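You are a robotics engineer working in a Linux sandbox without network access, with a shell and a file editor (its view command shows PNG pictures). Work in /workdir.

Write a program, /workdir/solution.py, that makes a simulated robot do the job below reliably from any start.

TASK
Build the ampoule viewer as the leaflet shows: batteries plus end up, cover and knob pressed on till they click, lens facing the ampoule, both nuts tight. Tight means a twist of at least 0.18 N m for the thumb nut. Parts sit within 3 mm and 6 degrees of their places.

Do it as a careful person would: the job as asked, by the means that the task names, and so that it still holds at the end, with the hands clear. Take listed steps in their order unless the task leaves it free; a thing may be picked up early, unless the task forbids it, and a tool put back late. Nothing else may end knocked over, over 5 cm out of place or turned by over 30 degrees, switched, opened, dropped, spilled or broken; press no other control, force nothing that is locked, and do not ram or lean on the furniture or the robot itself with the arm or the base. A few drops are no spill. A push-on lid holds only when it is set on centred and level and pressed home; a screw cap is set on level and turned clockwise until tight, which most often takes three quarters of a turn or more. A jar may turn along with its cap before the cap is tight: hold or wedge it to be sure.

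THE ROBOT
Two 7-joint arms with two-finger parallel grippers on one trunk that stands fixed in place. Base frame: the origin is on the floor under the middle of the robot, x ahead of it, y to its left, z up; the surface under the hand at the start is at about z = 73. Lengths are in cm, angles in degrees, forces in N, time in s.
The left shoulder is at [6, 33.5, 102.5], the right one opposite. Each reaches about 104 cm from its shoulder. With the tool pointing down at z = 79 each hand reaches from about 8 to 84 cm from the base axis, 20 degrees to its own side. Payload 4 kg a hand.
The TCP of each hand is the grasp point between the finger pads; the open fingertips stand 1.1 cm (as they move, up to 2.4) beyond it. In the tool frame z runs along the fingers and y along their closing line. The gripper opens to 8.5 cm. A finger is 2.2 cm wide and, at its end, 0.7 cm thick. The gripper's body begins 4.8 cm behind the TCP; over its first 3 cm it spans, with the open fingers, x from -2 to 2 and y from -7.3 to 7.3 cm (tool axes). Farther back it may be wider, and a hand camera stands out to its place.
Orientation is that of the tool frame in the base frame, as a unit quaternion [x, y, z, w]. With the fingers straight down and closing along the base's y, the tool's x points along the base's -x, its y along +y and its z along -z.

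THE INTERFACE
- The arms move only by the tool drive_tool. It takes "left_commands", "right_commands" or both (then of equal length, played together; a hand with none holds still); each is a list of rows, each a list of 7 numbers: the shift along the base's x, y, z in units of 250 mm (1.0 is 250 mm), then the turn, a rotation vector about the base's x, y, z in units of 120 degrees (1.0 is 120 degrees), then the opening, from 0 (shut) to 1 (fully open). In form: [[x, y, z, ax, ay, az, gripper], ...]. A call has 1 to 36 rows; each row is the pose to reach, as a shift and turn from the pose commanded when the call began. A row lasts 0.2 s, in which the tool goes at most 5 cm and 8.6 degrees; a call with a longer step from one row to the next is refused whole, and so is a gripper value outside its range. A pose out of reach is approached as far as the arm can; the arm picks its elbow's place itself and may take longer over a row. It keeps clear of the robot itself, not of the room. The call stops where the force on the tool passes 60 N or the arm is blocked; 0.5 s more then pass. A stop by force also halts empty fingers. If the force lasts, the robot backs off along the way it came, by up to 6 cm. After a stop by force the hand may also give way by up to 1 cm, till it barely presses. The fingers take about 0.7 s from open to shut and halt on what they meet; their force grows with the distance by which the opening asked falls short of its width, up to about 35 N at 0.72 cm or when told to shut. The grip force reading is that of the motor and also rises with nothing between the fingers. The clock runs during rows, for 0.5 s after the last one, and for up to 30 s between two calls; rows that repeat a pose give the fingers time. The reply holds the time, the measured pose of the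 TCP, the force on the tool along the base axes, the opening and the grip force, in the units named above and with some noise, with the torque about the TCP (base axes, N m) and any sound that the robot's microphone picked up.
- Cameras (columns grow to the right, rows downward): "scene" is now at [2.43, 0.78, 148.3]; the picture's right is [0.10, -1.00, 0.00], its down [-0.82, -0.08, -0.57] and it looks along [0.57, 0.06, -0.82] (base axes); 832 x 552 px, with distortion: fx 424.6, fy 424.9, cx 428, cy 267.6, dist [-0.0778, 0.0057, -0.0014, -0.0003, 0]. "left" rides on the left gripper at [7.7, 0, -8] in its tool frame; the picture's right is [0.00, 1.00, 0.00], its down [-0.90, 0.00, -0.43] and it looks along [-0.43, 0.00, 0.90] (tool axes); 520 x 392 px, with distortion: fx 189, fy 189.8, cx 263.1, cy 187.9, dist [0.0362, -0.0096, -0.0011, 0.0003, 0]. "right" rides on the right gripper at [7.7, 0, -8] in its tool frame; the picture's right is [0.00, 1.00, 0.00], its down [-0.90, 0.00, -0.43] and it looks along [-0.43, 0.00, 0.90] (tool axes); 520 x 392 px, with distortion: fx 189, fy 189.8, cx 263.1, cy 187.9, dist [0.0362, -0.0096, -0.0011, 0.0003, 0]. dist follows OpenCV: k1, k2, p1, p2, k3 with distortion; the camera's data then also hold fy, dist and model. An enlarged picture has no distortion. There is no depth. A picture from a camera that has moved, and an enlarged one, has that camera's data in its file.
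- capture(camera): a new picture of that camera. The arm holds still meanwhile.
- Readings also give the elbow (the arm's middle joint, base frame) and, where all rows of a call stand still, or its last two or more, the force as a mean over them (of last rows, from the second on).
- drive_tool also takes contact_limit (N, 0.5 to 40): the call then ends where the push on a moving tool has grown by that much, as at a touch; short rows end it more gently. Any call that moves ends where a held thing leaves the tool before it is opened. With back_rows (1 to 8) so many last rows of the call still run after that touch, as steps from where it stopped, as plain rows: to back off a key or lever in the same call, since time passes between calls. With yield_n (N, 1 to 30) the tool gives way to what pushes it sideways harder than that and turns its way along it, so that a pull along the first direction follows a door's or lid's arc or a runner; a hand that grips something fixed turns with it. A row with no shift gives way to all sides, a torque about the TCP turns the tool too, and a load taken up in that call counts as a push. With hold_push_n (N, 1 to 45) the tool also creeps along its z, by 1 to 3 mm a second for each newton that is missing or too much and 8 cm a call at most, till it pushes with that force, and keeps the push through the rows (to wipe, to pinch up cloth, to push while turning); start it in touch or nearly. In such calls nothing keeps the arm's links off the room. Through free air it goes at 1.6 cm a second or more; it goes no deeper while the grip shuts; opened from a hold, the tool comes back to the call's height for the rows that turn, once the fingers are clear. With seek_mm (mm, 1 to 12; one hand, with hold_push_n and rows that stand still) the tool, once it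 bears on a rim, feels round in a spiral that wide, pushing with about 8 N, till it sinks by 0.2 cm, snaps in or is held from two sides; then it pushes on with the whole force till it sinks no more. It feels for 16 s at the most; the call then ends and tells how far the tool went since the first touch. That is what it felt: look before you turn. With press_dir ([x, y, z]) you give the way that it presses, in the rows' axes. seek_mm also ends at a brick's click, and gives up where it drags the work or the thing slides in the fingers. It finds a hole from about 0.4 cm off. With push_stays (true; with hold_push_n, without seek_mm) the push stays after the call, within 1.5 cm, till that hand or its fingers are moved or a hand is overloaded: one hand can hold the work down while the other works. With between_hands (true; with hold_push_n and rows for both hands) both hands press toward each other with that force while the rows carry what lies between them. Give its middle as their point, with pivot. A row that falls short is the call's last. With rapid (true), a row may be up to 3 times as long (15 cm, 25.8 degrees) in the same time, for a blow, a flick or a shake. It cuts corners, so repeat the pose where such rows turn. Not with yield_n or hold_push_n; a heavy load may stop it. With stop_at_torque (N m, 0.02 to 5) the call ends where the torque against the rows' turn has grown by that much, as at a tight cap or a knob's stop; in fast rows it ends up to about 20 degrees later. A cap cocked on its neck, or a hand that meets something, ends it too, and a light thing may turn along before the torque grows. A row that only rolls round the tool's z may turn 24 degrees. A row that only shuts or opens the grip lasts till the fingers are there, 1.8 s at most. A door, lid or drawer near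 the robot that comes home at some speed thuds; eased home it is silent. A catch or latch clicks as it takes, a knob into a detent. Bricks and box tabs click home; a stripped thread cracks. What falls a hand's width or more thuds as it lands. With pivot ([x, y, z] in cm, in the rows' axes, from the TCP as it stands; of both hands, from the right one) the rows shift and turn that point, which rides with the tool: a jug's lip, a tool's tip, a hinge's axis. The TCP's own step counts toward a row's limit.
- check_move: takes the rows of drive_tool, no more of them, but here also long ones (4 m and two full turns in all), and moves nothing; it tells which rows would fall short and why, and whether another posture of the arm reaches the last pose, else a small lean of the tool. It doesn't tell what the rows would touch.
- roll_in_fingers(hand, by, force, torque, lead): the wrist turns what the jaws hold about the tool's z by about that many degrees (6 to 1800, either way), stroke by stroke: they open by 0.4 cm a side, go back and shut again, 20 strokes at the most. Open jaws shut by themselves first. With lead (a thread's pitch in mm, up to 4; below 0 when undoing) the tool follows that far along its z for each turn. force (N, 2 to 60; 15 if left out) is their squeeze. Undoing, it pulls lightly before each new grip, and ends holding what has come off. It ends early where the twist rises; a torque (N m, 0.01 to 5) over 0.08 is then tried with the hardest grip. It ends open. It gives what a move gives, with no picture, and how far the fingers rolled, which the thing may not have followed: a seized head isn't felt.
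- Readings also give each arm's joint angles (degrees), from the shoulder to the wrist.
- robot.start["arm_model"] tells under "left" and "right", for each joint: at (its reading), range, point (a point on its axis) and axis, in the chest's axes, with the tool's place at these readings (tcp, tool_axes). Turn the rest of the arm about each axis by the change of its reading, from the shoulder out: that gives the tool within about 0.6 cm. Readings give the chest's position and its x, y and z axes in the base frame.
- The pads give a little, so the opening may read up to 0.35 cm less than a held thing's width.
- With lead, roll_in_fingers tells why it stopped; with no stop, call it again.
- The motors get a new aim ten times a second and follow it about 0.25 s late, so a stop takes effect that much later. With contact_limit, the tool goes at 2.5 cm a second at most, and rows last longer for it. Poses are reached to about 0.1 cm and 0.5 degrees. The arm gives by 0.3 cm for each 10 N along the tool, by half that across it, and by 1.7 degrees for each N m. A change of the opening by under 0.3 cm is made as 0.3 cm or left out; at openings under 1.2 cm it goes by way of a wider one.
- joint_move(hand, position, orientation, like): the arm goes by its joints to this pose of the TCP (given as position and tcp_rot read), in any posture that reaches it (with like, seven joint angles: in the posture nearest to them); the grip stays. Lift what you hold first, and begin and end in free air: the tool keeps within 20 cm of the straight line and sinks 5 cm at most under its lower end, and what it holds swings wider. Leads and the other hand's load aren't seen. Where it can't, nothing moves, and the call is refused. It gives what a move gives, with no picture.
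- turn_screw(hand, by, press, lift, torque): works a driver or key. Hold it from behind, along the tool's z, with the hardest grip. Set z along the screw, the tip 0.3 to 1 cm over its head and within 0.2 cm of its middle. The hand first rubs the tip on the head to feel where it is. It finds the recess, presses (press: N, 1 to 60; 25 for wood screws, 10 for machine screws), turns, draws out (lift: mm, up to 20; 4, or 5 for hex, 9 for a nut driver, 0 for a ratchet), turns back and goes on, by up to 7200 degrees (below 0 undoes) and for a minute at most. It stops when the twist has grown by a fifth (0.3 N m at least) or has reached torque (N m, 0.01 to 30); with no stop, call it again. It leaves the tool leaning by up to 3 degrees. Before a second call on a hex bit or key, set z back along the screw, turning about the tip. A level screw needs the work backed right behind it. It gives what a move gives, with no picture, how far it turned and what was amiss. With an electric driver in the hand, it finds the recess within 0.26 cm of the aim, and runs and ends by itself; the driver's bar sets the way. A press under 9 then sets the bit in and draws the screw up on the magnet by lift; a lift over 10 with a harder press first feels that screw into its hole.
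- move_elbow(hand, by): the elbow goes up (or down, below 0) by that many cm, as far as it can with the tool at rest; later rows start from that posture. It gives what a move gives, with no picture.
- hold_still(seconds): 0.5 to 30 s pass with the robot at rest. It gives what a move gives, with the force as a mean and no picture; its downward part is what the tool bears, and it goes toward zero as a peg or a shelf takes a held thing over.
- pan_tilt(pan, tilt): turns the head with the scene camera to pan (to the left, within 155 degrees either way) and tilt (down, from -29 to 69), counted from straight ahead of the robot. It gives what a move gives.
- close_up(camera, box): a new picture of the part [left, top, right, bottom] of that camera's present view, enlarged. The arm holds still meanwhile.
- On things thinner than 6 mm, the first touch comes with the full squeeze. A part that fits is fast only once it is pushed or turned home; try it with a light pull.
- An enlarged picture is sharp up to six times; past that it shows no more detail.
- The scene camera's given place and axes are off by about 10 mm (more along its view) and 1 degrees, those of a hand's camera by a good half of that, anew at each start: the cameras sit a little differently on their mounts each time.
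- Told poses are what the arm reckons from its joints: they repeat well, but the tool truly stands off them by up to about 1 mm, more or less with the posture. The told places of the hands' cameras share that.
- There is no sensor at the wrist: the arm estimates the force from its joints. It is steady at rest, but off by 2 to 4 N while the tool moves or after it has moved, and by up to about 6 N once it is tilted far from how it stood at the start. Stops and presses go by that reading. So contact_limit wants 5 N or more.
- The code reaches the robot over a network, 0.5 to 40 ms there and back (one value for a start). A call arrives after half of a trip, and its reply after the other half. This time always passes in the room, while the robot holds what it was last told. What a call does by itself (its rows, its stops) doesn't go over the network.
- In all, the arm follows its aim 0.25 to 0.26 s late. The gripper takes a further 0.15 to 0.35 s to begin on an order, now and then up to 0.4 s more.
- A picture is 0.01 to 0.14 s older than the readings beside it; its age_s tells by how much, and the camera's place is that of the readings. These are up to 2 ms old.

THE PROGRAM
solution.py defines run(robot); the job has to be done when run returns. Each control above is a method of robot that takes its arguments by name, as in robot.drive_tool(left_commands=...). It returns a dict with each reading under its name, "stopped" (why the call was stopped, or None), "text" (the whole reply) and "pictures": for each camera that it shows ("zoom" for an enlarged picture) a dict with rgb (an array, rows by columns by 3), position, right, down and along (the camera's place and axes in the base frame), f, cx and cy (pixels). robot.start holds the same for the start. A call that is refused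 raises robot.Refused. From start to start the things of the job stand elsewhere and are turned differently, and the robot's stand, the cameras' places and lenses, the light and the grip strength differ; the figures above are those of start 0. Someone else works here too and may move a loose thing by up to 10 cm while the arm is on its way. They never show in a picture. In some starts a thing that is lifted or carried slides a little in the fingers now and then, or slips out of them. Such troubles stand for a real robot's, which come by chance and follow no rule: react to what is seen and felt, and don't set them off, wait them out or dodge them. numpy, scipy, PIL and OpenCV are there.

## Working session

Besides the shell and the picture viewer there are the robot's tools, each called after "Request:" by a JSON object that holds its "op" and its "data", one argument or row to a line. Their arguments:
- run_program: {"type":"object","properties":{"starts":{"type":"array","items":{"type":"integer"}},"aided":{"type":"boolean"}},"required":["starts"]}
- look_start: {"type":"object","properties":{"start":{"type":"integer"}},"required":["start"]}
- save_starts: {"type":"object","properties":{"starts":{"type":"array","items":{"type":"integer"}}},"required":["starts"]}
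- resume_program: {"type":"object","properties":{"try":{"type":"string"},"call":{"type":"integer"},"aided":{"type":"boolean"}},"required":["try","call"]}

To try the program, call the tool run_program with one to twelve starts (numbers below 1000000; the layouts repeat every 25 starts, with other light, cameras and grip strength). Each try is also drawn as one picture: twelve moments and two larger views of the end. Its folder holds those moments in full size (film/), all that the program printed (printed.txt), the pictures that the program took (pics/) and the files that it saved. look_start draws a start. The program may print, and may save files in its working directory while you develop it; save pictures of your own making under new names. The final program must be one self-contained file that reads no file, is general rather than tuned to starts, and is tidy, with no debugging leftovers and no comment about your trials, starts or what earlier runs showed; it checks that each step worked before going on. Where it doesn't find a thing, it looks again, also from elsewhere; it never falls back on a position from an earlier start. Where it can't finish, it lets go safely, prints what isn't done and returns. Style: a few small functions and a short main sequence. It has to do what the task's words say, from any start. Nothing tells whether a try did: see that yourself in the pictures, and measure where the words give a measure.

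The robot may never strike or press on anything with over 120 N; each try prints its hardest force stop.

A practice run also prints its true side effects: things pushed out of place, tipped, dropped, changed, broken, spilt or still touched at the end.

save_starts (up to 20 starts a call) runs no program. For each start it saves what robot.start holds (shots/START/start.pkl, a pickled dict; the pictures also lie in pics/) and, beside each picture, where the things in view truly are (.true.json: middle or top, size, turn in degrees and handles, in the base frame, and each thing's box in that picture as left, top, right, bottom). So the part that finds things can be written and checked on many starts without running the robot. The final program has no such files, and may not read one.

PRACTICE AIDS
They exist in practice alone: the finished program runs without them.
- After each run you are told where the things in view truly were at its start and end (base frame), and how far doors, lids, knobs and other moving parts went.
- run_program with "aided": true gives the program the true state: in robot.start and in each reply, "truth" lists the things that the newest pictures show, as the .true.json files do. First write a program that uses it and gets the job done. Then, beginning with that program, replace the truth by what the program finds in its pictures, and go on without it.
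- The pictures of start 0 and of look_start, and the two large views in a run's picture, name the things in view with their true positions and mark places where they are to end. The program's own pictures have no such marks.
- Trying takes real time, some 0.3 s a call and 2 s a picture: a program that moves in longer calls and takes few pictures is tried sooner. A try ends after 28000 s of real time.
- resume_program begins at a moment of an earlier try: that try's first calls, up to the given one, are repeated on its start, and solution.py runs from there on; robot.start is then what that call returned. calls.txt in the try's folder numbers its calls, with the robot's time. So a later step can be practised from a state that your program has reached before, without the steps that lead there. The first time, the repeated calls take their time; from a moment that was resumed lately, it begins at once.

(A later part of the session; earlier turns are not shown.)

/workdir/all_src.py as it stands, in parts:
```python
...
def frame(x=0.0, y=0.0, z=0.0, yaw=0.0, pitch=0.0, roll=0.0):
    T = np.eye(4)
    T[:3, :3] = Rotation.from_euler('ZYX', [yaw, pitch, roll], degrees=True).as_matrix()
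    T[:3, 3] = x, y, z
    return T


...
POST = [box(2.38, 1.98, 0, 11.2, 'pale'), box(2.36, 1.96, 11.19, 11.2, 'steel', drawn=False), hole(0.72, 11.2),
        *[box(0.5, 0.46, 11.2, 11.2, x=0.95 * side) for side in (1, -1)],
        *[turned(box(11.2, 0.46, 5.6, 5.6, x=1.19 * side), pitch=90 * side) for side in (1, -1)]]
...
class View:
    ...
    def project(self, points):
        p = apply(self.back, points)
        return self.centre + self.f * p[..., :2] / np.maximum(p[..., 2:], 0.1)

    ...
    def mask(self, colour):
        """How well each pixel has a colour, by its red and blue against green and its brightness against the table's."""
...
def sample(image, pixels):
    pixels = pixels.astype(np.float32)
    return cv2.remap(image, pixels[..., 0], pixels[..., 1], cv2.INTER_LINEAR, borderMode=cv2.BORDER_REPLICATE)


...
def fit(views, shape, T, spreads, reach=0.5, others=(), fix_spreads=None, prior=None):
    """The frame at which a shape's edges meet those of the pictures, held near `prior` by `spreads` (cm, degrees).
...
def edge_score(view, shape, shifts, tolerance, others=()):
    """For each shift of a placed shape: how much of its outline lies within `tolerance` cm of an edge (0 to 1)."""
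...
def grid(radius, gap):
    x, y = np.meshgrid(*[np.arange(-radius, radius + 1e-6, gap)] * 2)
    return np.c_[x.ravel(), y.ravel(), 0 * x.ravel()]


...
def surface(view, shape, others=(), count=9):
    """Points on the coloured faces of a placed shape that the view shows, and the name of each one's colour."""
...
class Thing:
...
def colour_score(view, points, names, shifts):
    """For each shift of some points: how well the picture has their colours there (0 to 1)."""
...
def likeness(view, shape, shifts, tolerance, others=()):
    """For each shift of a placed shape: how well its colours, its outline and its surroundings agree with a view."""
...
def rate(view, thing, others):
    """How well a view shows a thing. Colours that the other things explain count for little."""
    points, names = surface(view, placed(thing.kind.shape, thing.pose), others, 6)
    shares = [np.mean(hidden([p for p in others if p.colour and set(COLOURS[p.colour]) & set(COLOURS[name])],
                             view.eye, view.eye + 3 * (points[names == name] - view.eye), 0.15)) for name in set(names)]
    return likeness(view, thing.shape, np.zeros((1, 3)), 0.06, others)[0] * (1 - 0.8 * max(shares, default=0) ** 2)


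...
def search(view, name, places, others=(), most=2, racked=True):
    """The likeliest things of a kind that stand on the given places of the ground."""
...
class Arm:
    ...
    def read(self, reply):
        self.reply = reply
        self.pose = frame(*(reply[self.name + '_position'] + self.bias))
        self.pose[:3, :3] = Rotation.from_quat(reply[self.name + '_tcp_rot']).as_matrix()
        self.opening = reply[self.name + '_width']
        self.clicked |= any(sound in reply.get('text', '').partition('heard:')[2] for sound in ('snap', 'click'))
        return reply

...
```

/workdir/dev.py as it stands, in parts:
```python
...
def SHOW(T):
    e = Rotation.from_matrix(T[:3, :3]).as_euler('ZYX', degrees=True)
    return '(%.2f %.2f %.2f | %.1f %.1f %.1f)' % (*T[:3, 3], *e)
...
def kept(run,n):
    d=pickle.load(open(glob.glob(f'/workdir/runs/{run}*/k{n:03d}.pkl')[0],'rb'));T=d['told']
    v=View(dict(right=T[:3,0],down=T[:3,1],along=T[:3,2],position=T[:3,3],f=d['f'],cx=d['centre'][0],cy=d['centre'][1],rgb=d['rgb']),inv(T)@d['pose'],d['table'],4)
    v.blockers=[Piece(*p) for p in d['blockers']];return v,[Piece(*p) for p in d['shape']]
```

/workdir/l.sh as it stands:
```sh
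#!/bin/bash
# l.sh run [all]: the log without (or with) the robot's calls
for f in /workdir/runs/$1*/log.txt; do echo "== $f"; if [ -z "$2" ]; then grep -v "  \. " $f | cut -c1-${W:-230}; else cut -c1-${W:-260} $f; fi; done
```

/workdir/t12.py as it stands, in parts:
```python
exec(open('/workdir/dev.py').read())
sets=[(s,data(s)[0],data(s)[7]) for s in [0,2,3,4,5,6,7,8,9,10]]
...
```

```bash
cd /workdir; cat > t13.py <<'EOF'
exec(open('/workdir/dev.py').read())
v,sh=kept('013_start9',50)
T=frame(39.8,23.5,73.8,79)
T=fit([v],POST,T,[.2,.2,.03,0,0,3],.3);th=Thing('post',T);print(SHOW(T),rate(v,th,[]))
z=np.zeros((1,3))
print(colour_score(v,*surface(v,th.shape,[],6),z),edge_score(v,th.shape,z,.3),edge_score(v,th.shape,z,.15),edge_score(v,th.shape,z,.06))
for n in ('pale','steel'):
    P,N=surface(v,th.shape,[],6);print(n,sample(v.mask(n),v.project(P[N==n])[None]))
pl=grid(2.5,.25)+[39.87,23.43,73]
for t in search(v,'post',pl,[],4): print(SHOW(t.pose),t.rating)
mid=np.r_[pl.mean(0)[:2],73]
for tol in (.3,.15):
  for turn in np.arange(0,180,15):
    sc=likeness(v,Thing('post',frame(*mid+[0,0,.8],turn)).shape,pl-mid,tol);print(tol,turn,sc.max().round(2),pl[sc.argmax()][:2],end=' | ')
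  print()
EOF
python3 t13.py;  W=200 ./l.sh 013 | grep -E "^\[[0-9]*\] (inspect|gripped|SEATED)" | awk '{k=$2" "$3; if($2=="inspect"){for(i=1;i<=NF;i++) if($i ~ /^\[0\./||$i ~ /^\[1\.[0-9]/){v=$(i-1)}} else if($2=="gripped"){v=$(NF-8)"/"$(NF-7)} else v=$(NF-2); a[k]=a[k]" "v} END{for(k in a) print k":"a[k]}' | sort
```

```text
(39.85 23.49 73.78 | 79.3 -0.0 0.0) 0.4497101714659504
[0.767] [0.762] [0.686] [0.614]
pale [[0.559 0.568 0.979 0.988 0.989 1.    0.914 1.    1.    1.    1.    1.    1.    1.    1.    1.    1.    1.    1.   ]]
steel [[1.    1.    1.    1.    1.    1.    1.    1.    1.    0.    0.049 1.    1.    1.    1.    0.    0.    1.    1.    1.    1.    1.    1.    0.693 1.    1.   ]]
(39.12 24.42 73.80 | 118.8 0.0 -0.0) 0.2777337340321051
(39.76 25.83 73.80 | 67.5 0.0 -0.0) 0.20619824991457633
(39.56 22.78 73.80 | 149.2 -0.0 -0.0) 0.28994299867158085
(40.56 24.10 73.80 | 59.4 0.0 -0.0) 0.3023419529697624
0.3 0 0.45 [39.12 25.18] | 0.3 15 0.42 [38.62 24.93] | 0.3 30 0.43 [38.62 25.43] | 0.3 45 0.48 [39.37 25.43] | 0.3 60 0.49 [39.62 23.18] | 0.3 75 0.55 [39.87 23.68] | 0.3 90 0.51 [39.62 23.43] | 0.3 105 0.55 [39.62 23.43] | 0.3 120 0.56 [39.12 24.18] | 0.3 135 0.54 [39.37 24.43] | 0.3 150 0.51 [39.12 24.43] | 0.3 165 0.47 [39.12 25.43] | 
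0.15 0 0.31 [40.62 25.18] | 0.15 15 0.26 [39.87 25.68] | 0.15 30 0.31 [39.87 23.68] | 0.15 45 0.33 [39.62 23.18] | 0.15 60 0.37 [40.37 23.68] | 0.15 75 0.49 [39.87 23.43] | 0.15 90 0.45 [39.62 23.43] | 0.15 105 0.42 [39.62 24.93] | 0.15 120 0.44 [39.12 24.43] | 0.15 135 0.42 [39.12 24.43] | 0.15 150 0.34 [39.12 24.18] | 0.15 165 0.31 [39.37 24.43] | 
SEATED ampoule: 0.658 0.621 0.573
SEATED bar: 0.787 0.75 0.759
SEATED battery: 0.608 0.71 0.497 0.702 0.479 0.707
SEATED black: 0.497 0.84 0.782
SEATED cover: 0.377 0.333 0.312
SEATED cup: 0.843 0.857 0.871
SEATED knob: 0.927 0.93 0.92
SEATED lens: 0.892 0.747 0.87
SEATED nut: 0.755 0.679 0.593 0.718 0.504
SEATED post: 0.507 0.498 0.555 0.536 0.438 0.473 0.524 0.499 0.465
SEATED stalk: 0.488 0.584 0.497
SEATED white: 0.709 0.978 0.83
gripped ampoule: -0.05/19.8 -0.04/19.2 -0.03/19.7
gripped bar: 0.0/28.7 -0.01/32.1 0.0/27.2
gripped battery: -0.02/27.0 -0.9/0.0 -0.02/27.0 -0.03/39.2 -0.03/32.8 -0.03/32.6 -0.01/32.9 -0.01/27.1
gripped black: -0.03/28.4 -0.01/34.8 -0.03/27.8
gripped cover: 0.02/28.0 0.03/39.8 0.03/27.6
gripped cup: 0.01/28.0 0.01/26.8 0.01/29.7 -0.01/32.0 -0.14/39.4 -0.14/39.7 -0.05/32.6
gripped knob: 0.05/29.0 0.0/39.1 0.0/25.9
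gripped lens: 0.01/34.5 0.02/39.3 0.0/32.5
gripped nut: 0.0/29.6 0.08/28.6 0.03/33.3 0.03/33.4 0.05/27.1 0.07/26.9
gripped post: 0.01/29.8 0.01/30.2 0.01/30.5 0.02/35.5 0.02/35.8 0.02/36.4 0.02/28.6 0.02/29.4 0.02/29.8
gripped stalk: 0.0/29.3 0.0/27.6 -0.01/23.8
gripped white: -0.03/28.6 -0.01/35.0 -0.03/27.8
inspect ampoule: 0.655 0.57 0.705
inspect bar: 0.681 0.586 0.596
inspect battery: 0.724 0.705 0.708 0.486 0.649 0.703 0.784 0.764
inspect black: 0.595 0.663 0.555
inspect cover: 1.024 1.006 1.023
inspect cup: 0.777 0.791 0.8 0.78 0.783 0.78 0.786
inspect knob: 0.959 0.908 0.922
inspect lens: 0.963 0.707 0.91
inspect nut: 1.019 0.975 0.975 0.98 0.98 0.981 0.872 0.975 0.989 1.005
inspect post: 0.748 0.682 0.688 0.753 0.66 0.681 0.818 0.273 0.668 0.259 0.728
inspect stalk: 0.423 0.663 0.644
inspect white: 0.558 0.611 0.523
```

```bash
cd /workdir; ls; wc -l src/*.py; cat src/a_geom.py src/b_parts.py src/c_view.py
```

```text
a.txt
all_src.py
b.txt
basefit.pkl
bases.pkl
build.py
candsa.pkl
candsb.pkl
dev.py
explib.py
fix4.pkl
g.py
hook.py
k.py
l.sh
m.py
m1.png
m2.png
mont.py
pics
runs
shots
solution.py
solution_011.py
src
src_011
start0
stats.pkl
t1.py
t10.py
t11.py
t12.py
t13.py
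t1g.py
t2.py
t3.py
t4.py
t5.py
t6.py
t7.py
t8.py
t9.py
tab.py
x1.py
x_collect.py
  157 src/a_geom.py
   75 src/b_parts.py
  187 src/c_view.py
  114 src/c_wfind.py
  183 src/d_arm.py
  127 src/e_bench.py
   58 src/f_plan.py
  309 src/g_job.py
 1210 total
from collections import namedtuple
from functools import lru_cache

import cv2
import numpy as np
from scipy.optimize import least_squares
from scipy.spatial.transform import Rotation


# ---------------------------------------------------------------- frames (4 x 4, cm, degrees)

def frame(x=0.0, y=0.0, z=0.0, yaw=0.0, pitch=0.0, roll=0.0):
    T = np.eye(4)
    T[:3, :3] = Rotation.from_euler('ZYX', [yaw, pitch, roll], degrees=True).as_matrix()
    T[:3, 3] = x, y, z
    return T


def nudge(step):
    """The frame of a shift and a rotation vector (radians)."""
    T = frame(*step[:3])
    T[:3, :3] = Rotation.from_rotvec(step[3:]).as_matrix()
    return T


def step_of(T):
    return np.r_[T[:3, 3], Rotation.from_matrix(T[:3, :3]).as_rotvec()]


def inv(T):
    return np.linalg.inv(T)


def apply(T, points):
    return np.asarray(points) @ T[:3, :3].T + T[:3, 3]


def norm(v):
    return np.linalg.norm(v, axis=-1)


def yaw_of(T):
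    return np.degrees(np.arctan2(-T[0, 1], T[1, 1]))


def tilt_of(T):
    return np.degrees(np.arccos(np.clip(T[2, 2], -1, 1)))


# ---------------------------------------------------------------- shapes

Piece = namedtuple('Piece', 'round at half colour solid drawn')


def box(size_x, size_y, low, high, colour=None, x=0.0, y=0.0, drawn=True):
    half = np.array([size_x, size_y, high - low]) / 2
    return Piece(False, frame(x, y, (low + high) / 2), half, colour, high > low, drawn)


def rod(diameter, low, high, colour=None, x=0.0, y=0.0, drawn=True):
    return box(diameter, diameter, low, high, colour, x, y, drawn)._replace(round=True)


def hole(diameter, z, x=0.0, y=0.0):
    return rod(diameter, z, z, x=x, y=y)


def placed(shape, T):
    return [piece._replace(at=T @ piece.at) for piece in shape]


def spread(half, gap):
    count = max(1, round(2 * half / gap))
    return (np.arange(count) + 0.5) / count * 2 * half - half


def piece_edges(piece, eye, gap):
    """Points and directions of the edges that face an eye, all in the piece's own frame."""
    half, axes, lines = piece.half, np.eye(3), []
    if piece.round:
        angle = spread(np.pi, min(gap / half[0], 0.5))
        out = np.c_[np.cos(angle), np.sin(angle), 0 * angle]
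        for end in (1, -1) if piece.solid else (1,):
            seen = (end * eye[2] > half[2]) | (piece.solid & (out @ eye > half[0]))
            lines.append(((out * half[0] + end * half[2] * axes[2])[seen], np.cross(axes[2], out)[seen]))
        if piece.solid and norm(eye[:2]) > half[0]:
            along = spread(half[2], gap)[:, None] * axes[2]
            for side in (1, -1):
                a = np.arctan2(eye[1], eye[0]) + side * np.arccos(half[0] / norm(eye[:2]))
                lines.append((along + half[0] * np.array([np.cos(a), np.sin(a), 0]), 0 * along + axes[2]))
    else:
        for k, i, j in ((0, 1, 2), (1, 0, 2), (2, 0, 1))[:3 if piece.solid else 2]:
            along = spread(half[k], gap)[:, None] * axes[k]
            for a, b in ((1, 1), (-1, 1), (1, -1), (-1, -1))[:4 if piece.solid else 2]:
                if b * eye[j] > half[j] or (piece.solid and a * eye[i] > half[i]):
                    lines.append((along + a * half[i] * axes[i] + b * half[j] * axes[j], 0 * along + axes[k]))
    lines.append((np.zeros((0, 3)),) * 2)
    return np.vstack([line[0] for line in lines]), np.vstack([line[1] for line in lines])


def entry(piece, eye, points, slack=0.0):
    """Where the rays from an eye (0) to points (1) enter a solid piece; infinite where they miss."""
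    back = inv(piece.at)
    start = apply(back, eye)
    ray = apply(back, points) - start + 1e-9
    half = np.maximum(piece.half + slack, 1e-3)
    ends = (np.array([-half, half]) - start)[:, None] / ray
    near, far = ends.min(0).max(1), ends.max(0).min(1)
    if piece.round:
        square = (ray[:, :2] ** 2).sum(1)
        middle = -ray[:, :2] @ start[:2] / square
        rest = middle ** 2 - (start[:2] @ start[:2] - half[0] ** 2) / square
        chord = np.sign(rest) * np.sqrt(np.abs(rest))
        near, far = np.maximum(near, middle - chord), np.minimum(far, middle + chord)
    return np.where((near < far) & (near > 0), near, np.inf)


def hidden(solids, eye, points, slack):
    mask = np.zeros(len(points), bool)
    for piece in solids:
        if piece.solid:
            mask |= entry(piece, eye, points, slack) < 1
    return mask


def outline(shape, eye, gap, others=()):
    """Points and directions of the edges of a placed shape that an eye sees past the other solids."""
    points, ways = [], []
    for piece in shape:
        if piece.drawn:
            p, d = piece_edges(piece, apply(inv(piece.at), eye), gap)
            points.append(apply(piece.at, p))
            ways.append(d @ piece.at[:3, :3].T)
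    points, ways = np.vstack(points), np.vstack(ways)
    seen = ~hidden(shape, eye, points, -0.02) & ~hidden(others, eye, points, 0.04)
    return points[seen], ways[seen]


def distance(piece, points):
    """From points to a piece, negative inside it."""
    p = np.abs(apply(inv(piece.at), points))
    q = np.stack([norm(p[..., :2]), p[..., 2]], -1) - piece.half[1:] if piece.round else p - piece.half
    return norm(np.maximum(q, 0)) + np.minimum(q.max(-1), 0)


def corners(shape, margin=0.0):
    signs = np.array(list(np.ndindex(2, 2, 2))) * 2 - 1
    return np.vstack([apply(piece.at, signs * (piece.half + margin)) for piece in shape])


def skin(piece, gap):
    """Points all over a piece's surface."""
    p = np.stack(np.meshgrid(*[np.linspace(-1, 1, int(2 * half / gap) + 2) for half in piece.half]), -1).reshape(-1, 3)
    p = p[np.abs(p).max(1) == 1]
    if piece.round:
        p[:, :2] *= (np.abs(p[:, :2]).max(1) / (norm(p[:, :2]) + 1e-9))[:, None]
    return apply(piece.at, p * piece.half)


# ---------------------------------------------------------------- the things of the job

TABLE = 73.0
PLATE = TABLE + 1.6
PITCH = 11.0        # from rod to rod
ROD_TOP = 13.4      # above the plate

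# The base's frame: on the plate at the middle rod, x away from the battery box, y along the rods.
BASE = [box(15, 27, -1.6, 0, 'plate', x=-4.5),
        *[box(2.12, 2.52, 0, 0, y=k * PITCH) for k in (-1, 0, 1)],
        *[rod(0.6, -0.3, ROD_TOP - 0.2 - (k == 0) * 1.1, y=k * PITCH) for k in (-1, 0, 1)],
        rod(0.5, 0, 0.6, x=-5.2),
        rod(2.16, 0, 1.15, x=-9.8), hole(1.27, 1.15, x=-9.8),
        rod(1.2, 0, 0.2, x=-9, y=-9.5), rod(0.6, 0.2, 1.3, x=-9, y=-9.5),
        box(4.2, 7.2, 0, 2.8, 'black', x=-9, y=8.8), box(3.44, 6.42, 2.8, 3.6, 'black', x=-9, y=8.8),
        hole(2.76, 3.6, x=-9, y=7.3), hole(2.76, 3.6, x=-9, y=10.3)]


def turned(piece, **angles):
    return piece._replace(at=piece.at @ frame(**angles))


POST = [box(2.38, 1.98, 0, 11.2, 'pale'), box(2.36, 1.96, 11.19, 11.2, 'steel', drawn=False), hole(0.72, 11.2),
        *[box(0.5, 0.46, 11.2, 11.2, x=0.95 * side) for side in (1, -1)],
        *[turned(box(11.2, 0.46, 5.6, 5.6, x=1.19 * side), pitch=90 * side) for side in (1, -1)]]
BAR = [box(26, 5, 0, 1.6, 'teal'), *[hole(0.7, 1.6, x=k * PITCH, y=0.7) for k in (-1, 0, 1)]]
BATTERY = [rod(2.53, 0, 3.43, 'blue'), rod(2.53, 3.43, 4.8), rod(2.4, 4.8, 4.85, 'steel', drawn=False), hole(0.64, 5.0)]
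LENS = [rod(2.0, 0, 1.4, 'black'), turned(rod(4.95, 3.52, 4.52, 'black'), roll=90),
        turned(rod(4.2, 3.51, 4.53, drawn=False), roll=90), turned(rod(2.6, 3.5, 4.54, 'clear', drawn=False), roll=90),
        *[turned(hole(4.2, 4.02, y=0.51 * side), roll=-90 * side) for side in (1, -1)]]
AMPOULE = [rod(1.6, 0, 2.4, 'amber'), rod(1.6, 2.4, 3.5), rod(1.6, 3.5, 3.9, 'amber'),
           rod(0.9, 3.9, 5.7, 'amber', drawn=False), rod(0.6, 6.2, 7.3, 'amber')]
VIAL = [rod(3.0, 0.1, 3.3, 'label'), rod(3.0, 3.3, 5.0, 'label', drawn=False), rod(2.3, 5.45, 5.75, 'cap')]
POST_RACK = [box(4.2, 5.4, -0.8, 0, 'wood', drawn=False), rod(0.5, 0, 3.5, drawn=False)]
PANEL_RACK = [box(10, 5, -0.8, 0, 'wood', drawn=False), box(7.95, 1.9, 0, 1.7, 'wood')]

# shape; how many there are; the angle after which it looks the same again (0: round); what it stands in, and how high
Kind = namedtuple('Kind', 'shape count period stand rise', defaults=([], 0))
KINDS = {
    'base': Kind(BASE, 1, 360, [], PLATE - TABLE),
    'black panel': Kind([box(9.45, 0.3, 0, 10.7, 'black')], 1, 180, PANEL_RACK, 0.8),
    'white panel': Kind([box(9.45, 0.3, 0, 10.7, 'steel')], 1, 180, PANEL_RACK, 0.8),
    'post': Kind(POST, 3, 180, POST_RACK, 0.8),
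    'bar': Kind(BAR, 1, 360),
    'block': Kind([box(16, 4.44, 0, 2, 'wood'), hole(1.3, 2), rod(1.1, 2, 2.9, x=-6)], 1, 360),
    'cover': Kind([box(7.16, 4.18, 0.06, 2.8, 'black')], 1, 180),
    'vial': Kind(VIAL, 12, 0),
    'battery': Kind(BATTERY, 2, 0),
    'cup': Kind([rod(3.12, 0.04, 2.84, 'yellow'), hole(1.93, 2.84)], 1, 0),
    'nut': Kind([rod(2.5, 0.42, 1.54, 'yellow'), hole(0.65, 1.54)], 2, 0),
    'knob': Kind([rod(2.14, 0.12, 1.77, 'red')], 1, 0),
    'ampoule': Kind(AMPOULE, 1, 0, [rod(3.6, -0.4, 1.6, drawn=False)], 0.4),
    'lens': Kind(LENS, 1, 180),
    'stalk': Kind([rod(1.2, 0.18, 3.92, 'pale'), rod(1.0, 4.03, 4.04, 'steel')], 1, 0),
}

# The tints that count as a colour: from (red, blue, brightness) to (red, blue, brightness).
COLOURS = {
    'amber': [(0.2, -0.75, -1.6, 0.5, -0.28, -0.5)],
    'black': [(-0.18, 0.0, -3, 0.03, 0.22, -0.65)],
    'blue': [(-0.42, 0.17, -1.3, -0.12, 0.5, -0.3)],
    'clear': [(-2, -2, -0.75, 2, 2, 1)],
    'pale': [(-0.2, -0.12, -0.95, 0.1, 0.2, 0.6)],
    'plate': [(-0.26, 0.11, -0.7, -0.15, 0.24, 0.2)],
    'red': [(0.45, -0.18, -1.5, 1.2, 0.18, 0)],
    'steel': [(-0.12, 0.06, -0.7, 0.0, 0.18, 0.6)],
    'table': [(-0.04, -0.1, -0.8, 0.06, 0.03, 0.3), (-0.08, 0, 0.09, 0, 0.1, 0.4)],
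    'teal': [(-0.8, -0.03, -1.2, -0.38, 0.2, -0.2)],
    'wood': [(0.11, -0.36, -1.3, 0.3, -0.11, 0)],
    'yellow': [(-0.05, -1.4, -1.4, 0.3, -0.45, 0.2)]}
COLOURS['cap'] = COLOURS['red'] + [(-1.1, -0.5, -1.1, -0.5, -0.15, 0), (-0.8, 0.4, -1, -0.35, 0.9, 0.1)]
COLOURS['label'] = COLOURS['cap'] + COLOURS['black'] + COLOURS['steel'] + COLOURS['clear']
COLOURS['ground'] = COLOURS['table'] + COLOURS['plate'] + COLOURS['wood']


# ---------------------------------------------------------------- pictures and fitting

class View:
    """One picture with its camera. `told` is the camera's given frame, `fix` the correction of its mount."""

    def __init__(self, picture, fix=np.eye(4), table=None, leeway=1.0):
        self.told = np.eye(4)
        axes = np.column_stack([picture['right'], picture['down'], picture['along']])
        self.told[:3, :3], self.told[:3, 3] = Rotation.from_matrix(axes).as_matrix(), picture['position']
        self.f, self.centre = picture['f'], np.array([picture['cx'], picture['cy']])
        self.rgb = np.asarray(picture['rgb'], np.float32)
        if 'dist' in picture:
            given = np.array([[self.f, 0, self.centre[0]], [0, picture['fy'], self.centre[1]], [0, 0, 1]])
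            wanted = given.copy()
            wanted[1, 1] = self.f
            self.rgb = cv2.undistort(self.rgb, given, np.array(picture['dist']), None, wanted)
        self.size = np.array(self.rgb.shape[1::-1])
        self.table, self.leeway = table, leeway
        self.blockers, self.blurs, self.masks = [], {}, {}
        self.mount(fix)

    def mount(self, fix):
        self.pose = self.told @ fix
        self.eye, self.back = self.pose[:3, 3], inv(self.pose)

    def project(self, points):
        p = apply(self.back, points)
        return self.centre + self.f * p[..., :2] / np.maximum(p[..., 2:], 0.1)

    def on_level(self, pixels, z):
        ray = np.c_[(pixels - self.centre) / self.f, np.ones(len(pixels))] @ self.pose[:3, :3].T
        return self.eye + ray * (z - self.eye[2]) / np.minimum(ray[:, 2:], -1e-3)

    def inside(self, pixels, border=3):
        return ((pixels > border) & (pixels < self.size - 1 - border)).all(-1)

    def scale(self, point):
        """Pixels to the centimetre at a point."""
        return self.f / max(apply(self.back, point)[2], 1)

    def blurred(self, sigma):
        sigma = round(2 * sigma) / 2
        if sigma not in self.blurs:
            self.blurs[sigma] = cv2.GaussianBlur(self.rgb, (0, 0), sigma)
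        return self.blurs[sigma]

    def mask(self, colour):
        """How well each pixel has a colour, by its red and blue against green and its brightness against the table's."""
        if colour not in self.masks:
            red, green, blue = cv2.split(np.log((self.blurred(1) + 12) / np.float32(self.table + 12)))
            tint = np.dstack([red - green, blue - green, (red + green + blue) / 3])
            misses = [(np.maximum(np.float32(r[:3]) - tint, tint - np.float32(r[3:])) * np.float32([25, 25, 6])).max(2)
                      for r in COLOURS[colour]]
            self.masks[colour] = np.clip(1 - np.min(misses, 0) / self.leeway, 0, 1)
        return self.masks[colour]

    def normals(self, points, ways):
        """The directions across some edges in the picture, and how long each bit of edge looks (up to 1)."""
        d = self.project(points + 0.01 * ways) - self.project(points)
        return np.c_[-d[:, 1], d[:, 0]] / (norm(d)[:, None] + 1e-9), np.minimum(norm(d) / np.quantile(norm(d), 0.9), 1)


def sample(image, pixels):
    pixels = pixels.astype(np.float32)
    return cv2.remap(image, pixels[..., 0], pixels[..., 1], cv2.INTER_LINEAR, borderMode=cv2.BORDER_REPLICATE)


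def edge_gaps(view, shape, reach, others=()):
    """For the shape's edges: points, pixels per cm of their motion, pixels to the picture's edge, weights."""
    middle = shape[0].at[:3, 3]
    gap = max(5 / view.scale(middle), 0.06)
    points, ways = outline(shape, view.eye, gap, [*view.blockers, *others])
    keep = view.inside(view.project(points))
    points, ways = points[keep], ways[keep]
    if not len(points):
        return points, points, np.zeros(0), np.zeros(0)
    pixels, (normal, length) = view.project(points), view.normals(points, ways)
    reach = max(reach * view.scale(middle), 2.0)
    stride = max(1.0, reach / 10)
    offsets = np.arange(-np.ceil(reach / stride) - 2, np.ceil(reach / stride) + 3) * stride
    line = pixels[:, None] + offsets[:, None] * normal[:, None]
    image = view.blurred(min(0.8 * stride, 3))
    profile = sum(sample(image, line + k * normal[:, None, ::-1] * [1, -1]) for k in (-2, 0, 2)) / 3
    slope = norm(profile[:, 2:] - profile[:, :-2])
    before, here, after = slope[:, :-2], slope[:, 1:-1], slope[:, 2:]
    contrast = here / (norm(profile[:, 2:-2]) + 40)
    merit = np.sqrt(contrast) * ((here >= before) & (here > after)) * np.exp(-(offsets[2:-2] / reach) ** 2)
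    best = (np.arange(len(points)), merit.argmax(1))
    shift = 0.5 * (after - before)[best] / np.maximum((2 * here - before - after)[best], 1e-6)
    weight = length * np.clip(contrast[best] / 0.06 - 0.25, 0, 1) * (merit[best] > 0)
    lever = np.stack([((view.project(points + 0.01 * a) - pixels) * normal).sum(1) for a in np.eye(3)], 1) / 0.01
    gaps = offsets[2:-2][best[1]] + stride * np.clip(shift, -0.5, 0.5)
    usual = np.quantile(np.abs(gaps[weight > 0]), 0.6) if weight.any() else 0
    return points, lever, gaps, weight / (1 + (gaps / max(2.5 * usual, 0.25 * reach, 0.8)) ** 2) ** 2


def rows_for(T, points, lever):
    """How the edges move in the picture as the frame T is nudged."""
    local = lever @ T[:3, :3]
    return np.c_[local, np.cross(apply(inv(T), points), local)]


def fit(views, shape, T, spreads, reach=0.5, others=(), fix_spreads=None, prior=None):
    """The frame at which a shape's edges meet those of the pictures, held near `prior` by `spreads` (cm, degrees).
    With fix_spreads the mount of the views' camera is fitted too."""
    prior = T if prior is None else prior
    sigmas = np.r_[spreads, np.zeros(6) if fix_spreads is None else fix_spreads] * np.tile([1, 1, 1] + [np.pi / 180] * 3, 2)
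    stiff = np.maximum(sigmas, 1e-6) ** -2
    fix = inv(views[0].told) @ views[0].pose
    for span in [*np.geomspace(reach, 0.06, 6 + int(6 * reach)), 0.06, 0.06]:
        hessian = np.diag(stiff)
        pull = -stiff * np.r_[step_of(inv(prior) @ T), step_of(fix) * (fix_spreads is not None)]
        for view in views:
            points, lever, gaps, weight = edge_gaps(view, placed(shape, T), span, others)
            rows = np.c_[rows_for(T, points, lever), -rows_for(view.pose, points, lever)]
            hessian += 0.25 * (rows.T * weight) @ rows
            pull += 0.25 * (rows.T * weight) @ gaps
        step = np.linalg.solve(hessian, pull)
        T = T @ nudge(step[:6])
        if fix_spreads is not None:
            fix = fix @ nudge(step[6:])
            for view in views:
                view.mount(fix)
    return T


def edge_score(view, shape, shifts, tolerance, others=()):
    """For each shift of a placed shape: how much of its outline lies within `tolerance` cm of an edge (0 to 1)."""
    scale = view.scale(shape[0].at[:3, 3])
    points, ways = outline(shape, view.eye, max(2 * tolerance, 3 / scale), [*view.blockers, *others])
    if len(points) < 6:
        return np.zeros(len(shifts))
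    points, ways = points[::1 + len(points) // 200], ways[::1 + len(points) // 200]
    width = max(tolerance * scale, 1.2)
    across, length = view.normals(points, ways)
    pixels, image = view.project(points + shifts[:, None]), view.blurred(0.6 * width)
    a, b = sample(image, pixels + width * across), sample(image, pixels - width * across)
    seen = view.inside(pixels) * length
    return (np.tanh(norm(a - b) / (norm(a + b) / 2 + 40) / 0.12) ** 2 * seen).sum(1) / np.maximum(seen.sum(1), 0.6 * length.sum())


def agreement(views, shape, others=()):
    """How closely a placed shape's outline lies on the edges of some views (0 to 1)."""
    return np.mean([edge_score(view, shape, np.zeros((1, 3)), 0.04, others)[0] for view in views])


def grid(radius, gap):
    x, y = np.meshgrid(*[np.arange(-radius, radius + 1e-6, gap)] * 2)
    return np.c_[x.ravel(), y.ravel(), 0 * x.ravel()]


def snap(view, shape, T, radius, turns=(0,), tolerance=0.25, others=()):
    """The level shift and turn of the frame T that lays a shape's outline best on the picture's edges."""
    shifts = grid(radius, tolerance)
    scores = np.array([edge_score(view, placed(shape, T @ frame(yaw=turn)), shifts, tolerance, others) for turn in turns])
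    turn, shift = np.unravel_index(scores.argmax(), scores.shape)
    return frame(*shifts[shift]) @ T @ frame(yaw=turns[turn])


def surface(view, shape, others=(), count=9):
    """Points on the coloured faces of a placed shape that the view shows, and the name of each one's colour."""
    points, names = [], []
    for piece in shape:
        if piece.colour:
            slack = -min(0.15, 0.3 * piece.half.max())
            outer = view.project(corners([piece]))
            u, v = np.meshgrid(*np.linspace(outer.min(0), outer.max(0), count + 2)[1:-1].T)
            far = apply(view.pose, 200 * np.c_[(np.c_[u.ravel(), v.ravel()] - view.centre) / view.f, np.ones(u.size)])
            reach = entry(piece, view.eye, far)
            hit = np.isfinite(entry(piece, view.eye, far, slack))
            hit &= ~(np.min([entry(p, view.eye, far) for p in shape if p.solid], 0) < reach - 1e-6)
            points += list(view.eye + (far[hit] - view.eye) * reach[hit, None])
            names += [piece.colour] * hit.sum()
    points = np.reshape(points, (-1, 3))
    seen = ~hidden([*view.blockers, *others], view.eye, points, 0.04)
    return points[seen], np.array(names, str)[seen]


def table_colour(picture):
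    view = View(picture)
    pixels = view.project(grid(24, 0.5) * [1, 1.8, 1] + [54, 0, TABLE])
    colours = sample(view.rgb, pixels[view.inside(pixels)][None])[0]
    lit = norm(colours) > 0.8 * np.median(norm(colours))
    plain = lit & (colours.max(1) < 250) & (colours[:, 0] > colours[:, 2])
    return np.median(colours[plain if plain.sum() > 100 else lit], 0)
```

```bash
cd /workdir; cat src/c_wfind.py src/d_arm.py
```

```text
# ---------------------------------------------------------------- finding things

SURE = 0.3      # the least rating of a thing that is really there


class Thing:
    def __init__(self, name, pose, racked=True):
        self.name, self.kind, self.pose = name, KINDS[name], pose
        self.stand = self.kind.stand if racked else []
        self.rating = 1.0

    @property
    def shape(self):
        return placed(self.kind.shape + self.stand, self.pose)

    @property
    def place(self):
        return self.pose[:3, 3]

    def overlaps(self, other):
        return any(distance(piece, apply(b.pose, corners(b.kind.shape).mean(0))) < 0.4
                   for a, b in ((self, other), (other, self)) for piece in placed(a.kind.shape, a.pose) if piece.solid)


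def colour_score(view, points, names, shifts):
    """For each shift of some points: how well the picture has their colours there (0 to 1)."""
    score = np.full(len(shifts), float(len(points) > 0))
    for name in set(names):
        pixels = view.project(points[names == name] + shifts[:, None])
        seen = view.inside(pixels)
        share = (sample(view.mask(name), pixels) * seen).sum(1) / np.maximum(seen.sum(1), 0.6 * seen.shape[1])
        score *= np.minimum(1.15 * share, 1) ** 0.75
    return score


def surroundings(view, shape, others):
    """Points on the ground round a placed shape that the view shows."""
    angle = spread(np.pi, 0.25)
    ring = np.c_[np.cos(angle), np.sin(angle), 0 * angle]
    ring /= (norm(ring) if shape[0].round else np.abs(ring).max(1))[:, None]
    points = apply(shape[0].at, ring * (shape[0].half + 0.6) - [0, 0, shape[0].half[2] - 0.4])
    return points[~hidden([*shape, *view.blockers, *others], view.eye, points, 0.2)]


def likeness(view, shape, shifts, tolerance, others=()):
    """For each shift of a placed shape: how well its colours, its outline and its surroundings agree with a view."""
    score = colour_score(view, *surface(view, shape, others, 6), shifts)
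    good = score > 0.2
    score[~good] = 0
    if good.any():
        ring = surroundings(view, shape, others)
        ground = colour_score(view, ring, np.full(len(ring), 'ground'), shifts[good]) if len(ring) else 0.7
        score[good] *= edge_score(view, shape, shifts[good], tolerance, others) * (0.3 + 0.7 * ground)
    return score


def rate(view, thing, others):
    """How well a view shows a thing. Colours that the other things explain count for little."""
    points, names = surface(view, placed(thing.kind.shape, thing.pose), others, 6)
    shares = [np.mean(hidden([p for p in others if p.colour and set(COLOURS[p.colour]) & set(COLOURS[name])],
                             view.eye, view.eye + 3 * (points[names == name] - view.eye), 0.15)) for name in set(names)]
    return likeness(view, thing.shape, np.zeros((1, 3)), 0.06, others)[0] * (1 - 0.8 * max(shares, default=0) ** 2)


def refine(view, thing, others):
    """Fit a standing thing to a view, either way round where its ends differ little, and rate it."""
    options = []
    for flip in range(0, thing.kind.period or 1, 180):
        thing.pose = fit([view], thing.kind.shape + thing.stand, thing.pose @ frame(yaw=flip),
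                         [0.5, 0.5, 0, 0, 0, 8 * bool(thing.kind.period)], 0.4, others)
        options.append((rate(view, thing, others), thing.pose))
    thing.rating, thing.pose = max(options, key=lambda option: option[0])
    return thing


def search(view, name, places, others=(), most=2, racked=True):
    """The likeliest things of a kind that stand on the given places of the ground."""
    kind, found = KINDS[name], []
    middle, rise = np.r_[places.mean(0)[:2], TABLE], [0, 0, kind.rise * racked]
    turns = np.arange(0, kind.period or 1, 10 if kind.shape[0].half.max() > 4 else 15)
    scores = np.array([likeness(view, Thing(name, frame(*middle + rise, turn), racked).shape, places - middle, 0.3)
                       for turn in turns])
    while len(found) < most and scores.max() > 0.2:
        turn, place = np.unravel_index(scores.argmax(), scores.shape)
        scores[:, norm(places - places[place]) < max(kind.shape[0].half[:2].max(), 1.5)] = 0
        found.append(refine(view, Thing(name, frame(*places[place] + rise, turns[turn]), racked), others))
    return found


def solids(things):
    return [piece for thing in things for piece in thing.shape if piece.solid]


def discover(patches, known, names, disproved=()):
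    """The things, besides the known ones, that some views show, each on its own patch of places."""
    def lacking(name):
        return KINDS[name].count - sum(thing.name == name for thing in things)

    things, found = list(known), []
    for name in filter(lacking, names):
        options = [(thing, view) for view, places in patches
                   for thing in search(view, name, places, solids(known), lacking(name) + 4)
                   if not any(other.name == name and thing.overlaps(other) for other in disproved)]
        found += sorted(options, key=lambda option: -option[0].rating)
    for least in (0.6, 0.45, SURE):
        for thing, view in found:
            if thing.rating > least and lacking(thing.name) and not any(map(thing.overlaps, things)):
                thing.rating = rate(view, thing, solids(things))
                things += [thing] * bool(thing.rating > least)
    REJ[:] = [t for t, v in found if not any(map(t.overlaps, things)) and setattr(t, 'rating', rate(v, t, solids(things))) is None]  #DBG
    return things[len(known):]
REJ = []  #DBG


# ---------------------------------------------------------------- the arms

FULL_OPENING = 8.5
WRIST = 31.0        # from the wrist's middle to the TCP
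REACH = 71.8        # from the shoulder to the wrist's middle, the elbow still a little bent
TRAVEL = PLATE + ROD_TOP + 2.0      # whatever travels stays above this height
TURNING = 70.0      # the hand turns no farther ahead than this
MOUNT = frame(7.7, 0, -8, pitch=-25.5) @ frame(yaw=90)


class Trouble(Exception):
    """A step did not work as it should."""


def tool(x, y, z, yaw=0.0, lean=0.0):
    """The frame of a tool that points down, its tip leaning away from its camera by `lean`."""
    return frame(x, y, z, yaw, 180 - lean)


def tip_length(opening):
    return np.sqrt(5.7 ** 2 - (opening / 2 - 0.5) ** 2) - 3.25


def hand_shape(opening, camera=True):
    tip, inner = tip_length(opening), opening / 2
    shape = [box(3.8, 8.4, -10, -4.8), rod(7.6, -32, -10), box(3, 3.8, -11.8, -7.8, x=-3.8)]
    for side in (1, -1):
        shape += [box(2.2, 0.7, tip - 3.8, tip, y=side * (inner + 0.35)),
                  box(1.5, 0.7, tip - 3.8, tip - 0.6, y=side * (inner + 1.0)),
                  box(3.9, 3.1, -6, tip - 3.6, y=side * (inner + 1.55)),
                  box(3.0, 3.0, -9, tip - 5.6 + opening / 8, y=side * (4.7 + opening / 7))]
    return shape + camera * [box(6, 2.8, -12, -7.8, x=6.8), box(5, 9, -16.5, -13.3, x=5.4)]


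@lru_cache
def hand_points(opening):
    return np.vstack([skin(piece, 0.7 + 0.04 * piece.half.max()) for piece in hand_shape(opening)])


def clearances(points, obstacles):
    """From some points to each obstacle near them."""
    low, high = points.min(0) - 2, points.max(0) + 2
    near = [(piece, corners([piece])) for piece in obstacles]
    return np.array([distance(piece, points[points[:, 2] < c[:, 2].max() + 2]).min(initial=9) for piece, c in near
                     if (c.max(0) > low).all() and (c.min(0) < high).all()] + [9])


def zoom(robot, camera, pose, lens, points):
    """An enlarged picture of the part of a camera's view that holds the points."""
    p = apply(inv(pose), points)
    p = p[:, :2] / np.maximum(p[:, 2:], 1)
    square = np.minimum((p ** 2).sum(1, keepdims=True), 3)
    pixels = p * (1 + lens['dist'][0] * square + lens['dist'][1] * square ** 2) * lens['f'] + [lens['cx'], lens['cy']]
    size = np.array(lens['rgb'].shape[1::-1])
    low, high = np.clip(pixels.min(0), 0, size), np.clip(pixels.max(0), 0, size)
    half = size / 2 * np.clip(((high - low) / size).max(), 1 / 6, 0.9)
    middle = np.clip((low + high) / 2, half, size - half)
    return robot.close_up(camera=camera, box=[int(v) for v in (*(middle - half), *(middle + half))])['pictures']['zoom']


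class Arm:
    def __init__(self, robot, name):
        self.robot, self.name = robot, name
        self.side = 1 if name == 'left' else -1
        self.shoulder = np.array([6, 33.5 * self.side, 102.5])
        self.lens = robot.start['pictures'][name]
        self.table = table_colour(self.lens)
        self.fix, self.bias, self.base = np.eye(4), np.zeros(3), None
        self.asked = FULL_OPENING
        self.thing, self.held, self.clicked = None, None, False
        self.read(robot.start)

    def read(self, reply):
        self.reply = reply
        self.pose = frame(*(reply[self.name + '_position'] + self.bias))
        self.pose[:3, :3] = Rotation.from_quat(reply[self.name + '_tcp_rot']).as_matrix()
        self.opening = reply[self.name + '_width']
        self.clicked |= any(sound in reply.get('text', '').partition('heard:')[2] for sound in ('snap', 'click'))
        return reply

    def carry(self, thing, held):
        """Note a thing in the hand, and its frame in the tool's."""
        self.thing, self.held = thing, held

    @property
    def load(self):
        return placed(self.thing.kind.shape, self.held) if self.thing else []

    def look(self, points):
        """An enlarged view of the points. The camera's told frame also refines the tool's."""
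        picture = zoom(self.robot, self.name, self.pose @ MOUNT @ self.fix, self.lens, points)
        view = View(picture, self.fix, self.table, leeway=4)
        self.pose = view.told @ inv(MOUNT)
        self.bias = self.pose[:3, 3] - self.reply[self.name + '_position']
        view.blockers = placed(hand_shape(self.opening, camera=False), self.pose)
        return view

    def to_wrist(self, T):
        return T[:3, 3] - WRIST * T[:3, 2] - self.shoulder

    def twist(self, T):
        """How far the tool is turned from the arm's own bearing, counted away from the last joint's nearer stop."""
        x, y, _ = self.to_wrist(T)
        return (self.side * (yaw_of(T) - np.degrees(np.arctan2(y, x))) + 10) % 360 - 10

    def reaches(self, T):
        return 30 < norm(self.to_wrist(T)) < REACH and 8 < self.twist(T) < 325

    def leaned(self, T):
        """T, with the tip leaned outward as far as is needed to reach it."""
        x, y, _ = T[:3, 3] - self.shoulder
        T, turn = T.copy(), Rotation.from_rotvec(np.radians(np.array([y, -x, 0]) / np.hypot(x, y))).as_matrix()
        for _ in range(40):
            if norm(self.to_wrist(T)) > REACH:
                T[:3, :3] = turn @ T[:3, :3]
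        return T

    def path(self, start, end, pace):
        """Frames on the straight way from start to end, turning the way round that the last joint allows."""
        def untwisted(T):
            x, y, _ = self.to_wrist(T)
            twist = self.twist(T)
            if abs((yaw_of(T) - yaw_of(self.pose) + 180) % 360 - 180) < 5 and norm((T - self.pose)[:2, 3]) < 15:
                twist += 360 * round((170 - self.reply[self.name + '_joint angles'][6] - twist) / 360)
            yaw = self.side * twist + np.degrees(np.arctan2(y, x))
            return yaw, step_of(T @ inv(tool(*T[:3, 3], yaw)))[3:]
        (yaw0, lean0), (yaw1, lean1) = untwisted(start), untwisted(end)
        turn = np.hypot(yaw1 - yaw0, np.degrees(norm(lean1 - lean0)))
        count = int(max(norm(end[:3, 3] - start[:3, 3]) / pace, turn / min(7.5, 4 * pace))) + 1
        return [frame(*(start + s * (end - start))[:3, 3]) @ nudge(np.r_[0, 0, 0, lean0 + s * (lean1 - lean0)])
                @ tool(0, 0, 0, yaw0 + s * (yaw1 - yaw0)) for s in np.arange(1, count + 1) / count]

    def drive(self, frames, **options):
        turns = [Rotation.from_matrix(T[:3, :3] @ self.pose[:3, :3].T).as_rotvec(degrees=True) for T in frames]
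        rows = [[*((T - self.pose)[:3, 3] / 25), *(turn / 120), self.asked / FULL_OPENING] for T, turn in zip(frames, turns)]
        return self.read(self.robot.drive_tool(**{self.name + '_commands': np.array(rows).tolist()}, **options))

    def short_of(self, T):
        return norm((T - self.pose)[:3, 3])

    def go(self, *stops, pace=3.5):
        """Through free air, by way of the given frames."""
        frames = [T for a, b in zip((self.pose, *stops), stops) if norm(step_of(inv(a) @ b)) > 0.002
                  for T in self.path(a, b, pace) + [b]]
        while frames:
            within = [norm(step_of(inv(self.pose) @ T)[3:]) < 2.9 for T in frames[:36]]
            count = (within + [False]).index(False)
            end = frames[count - 1]
            if not self.drive(frames[:count])['stopped'] and self.short_of(end) > 0.8:
                self.drive(self.path(self.pose, end, pace)[:36])
            if self.reply['stopped'] or self.short_of(end) > 0.8:
                raise Trouble(f'the {self.name} arm was held up on its way')
            frames = frames[count:]

    def feel(self, T, limit=8, pace=0.5):
        """Straight toward T until the push has grown by the limit; tells whether it was stopped."""
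        return self.drive(self.path(self.pose, T, max(pace, self.short_of(T) / 35))[:36], contact_limit=limit)['stopped']

    def aside(self, T, by):
        """T, shifted along the fingers' closing line to the side that is easier to reach."""
        return min((T @ frame(y=by * side) for side in (1, -1)), key=lambda option: norm(self.to_wrist(option)))

    def above(self, T):
        """T, raised till the hand and its load are at the height for travel."""
        lowest = corners(placed(hand_shape(self.asked) + self.load, T))[:, 2].min()
        return self.leaned(frame(z=max(TRAVEL - lowest, 0)) @ T)

    def travel(self, T):
        """Up, over and down to T; the turning is done well before the leaflets."""
        ends = [self.above(self.pose), self.above(T)]
        inner = [frame(x=min(TURNING - end[0, 3], 0)) @ end for end in ends]
        self.go(ends[0], *inner, ends[1], T)

    def park(self):
        spot = tool(24, 56 * self.side, 104, 100 * self.side)
        if self.short_of(spot) > 2:
            self.travel(spot)

    def grip(self, opening):
        self.asked = float(np.clip(opening, 0, FULL_OPENING))
        self.drive([self.pose] * 4)
```

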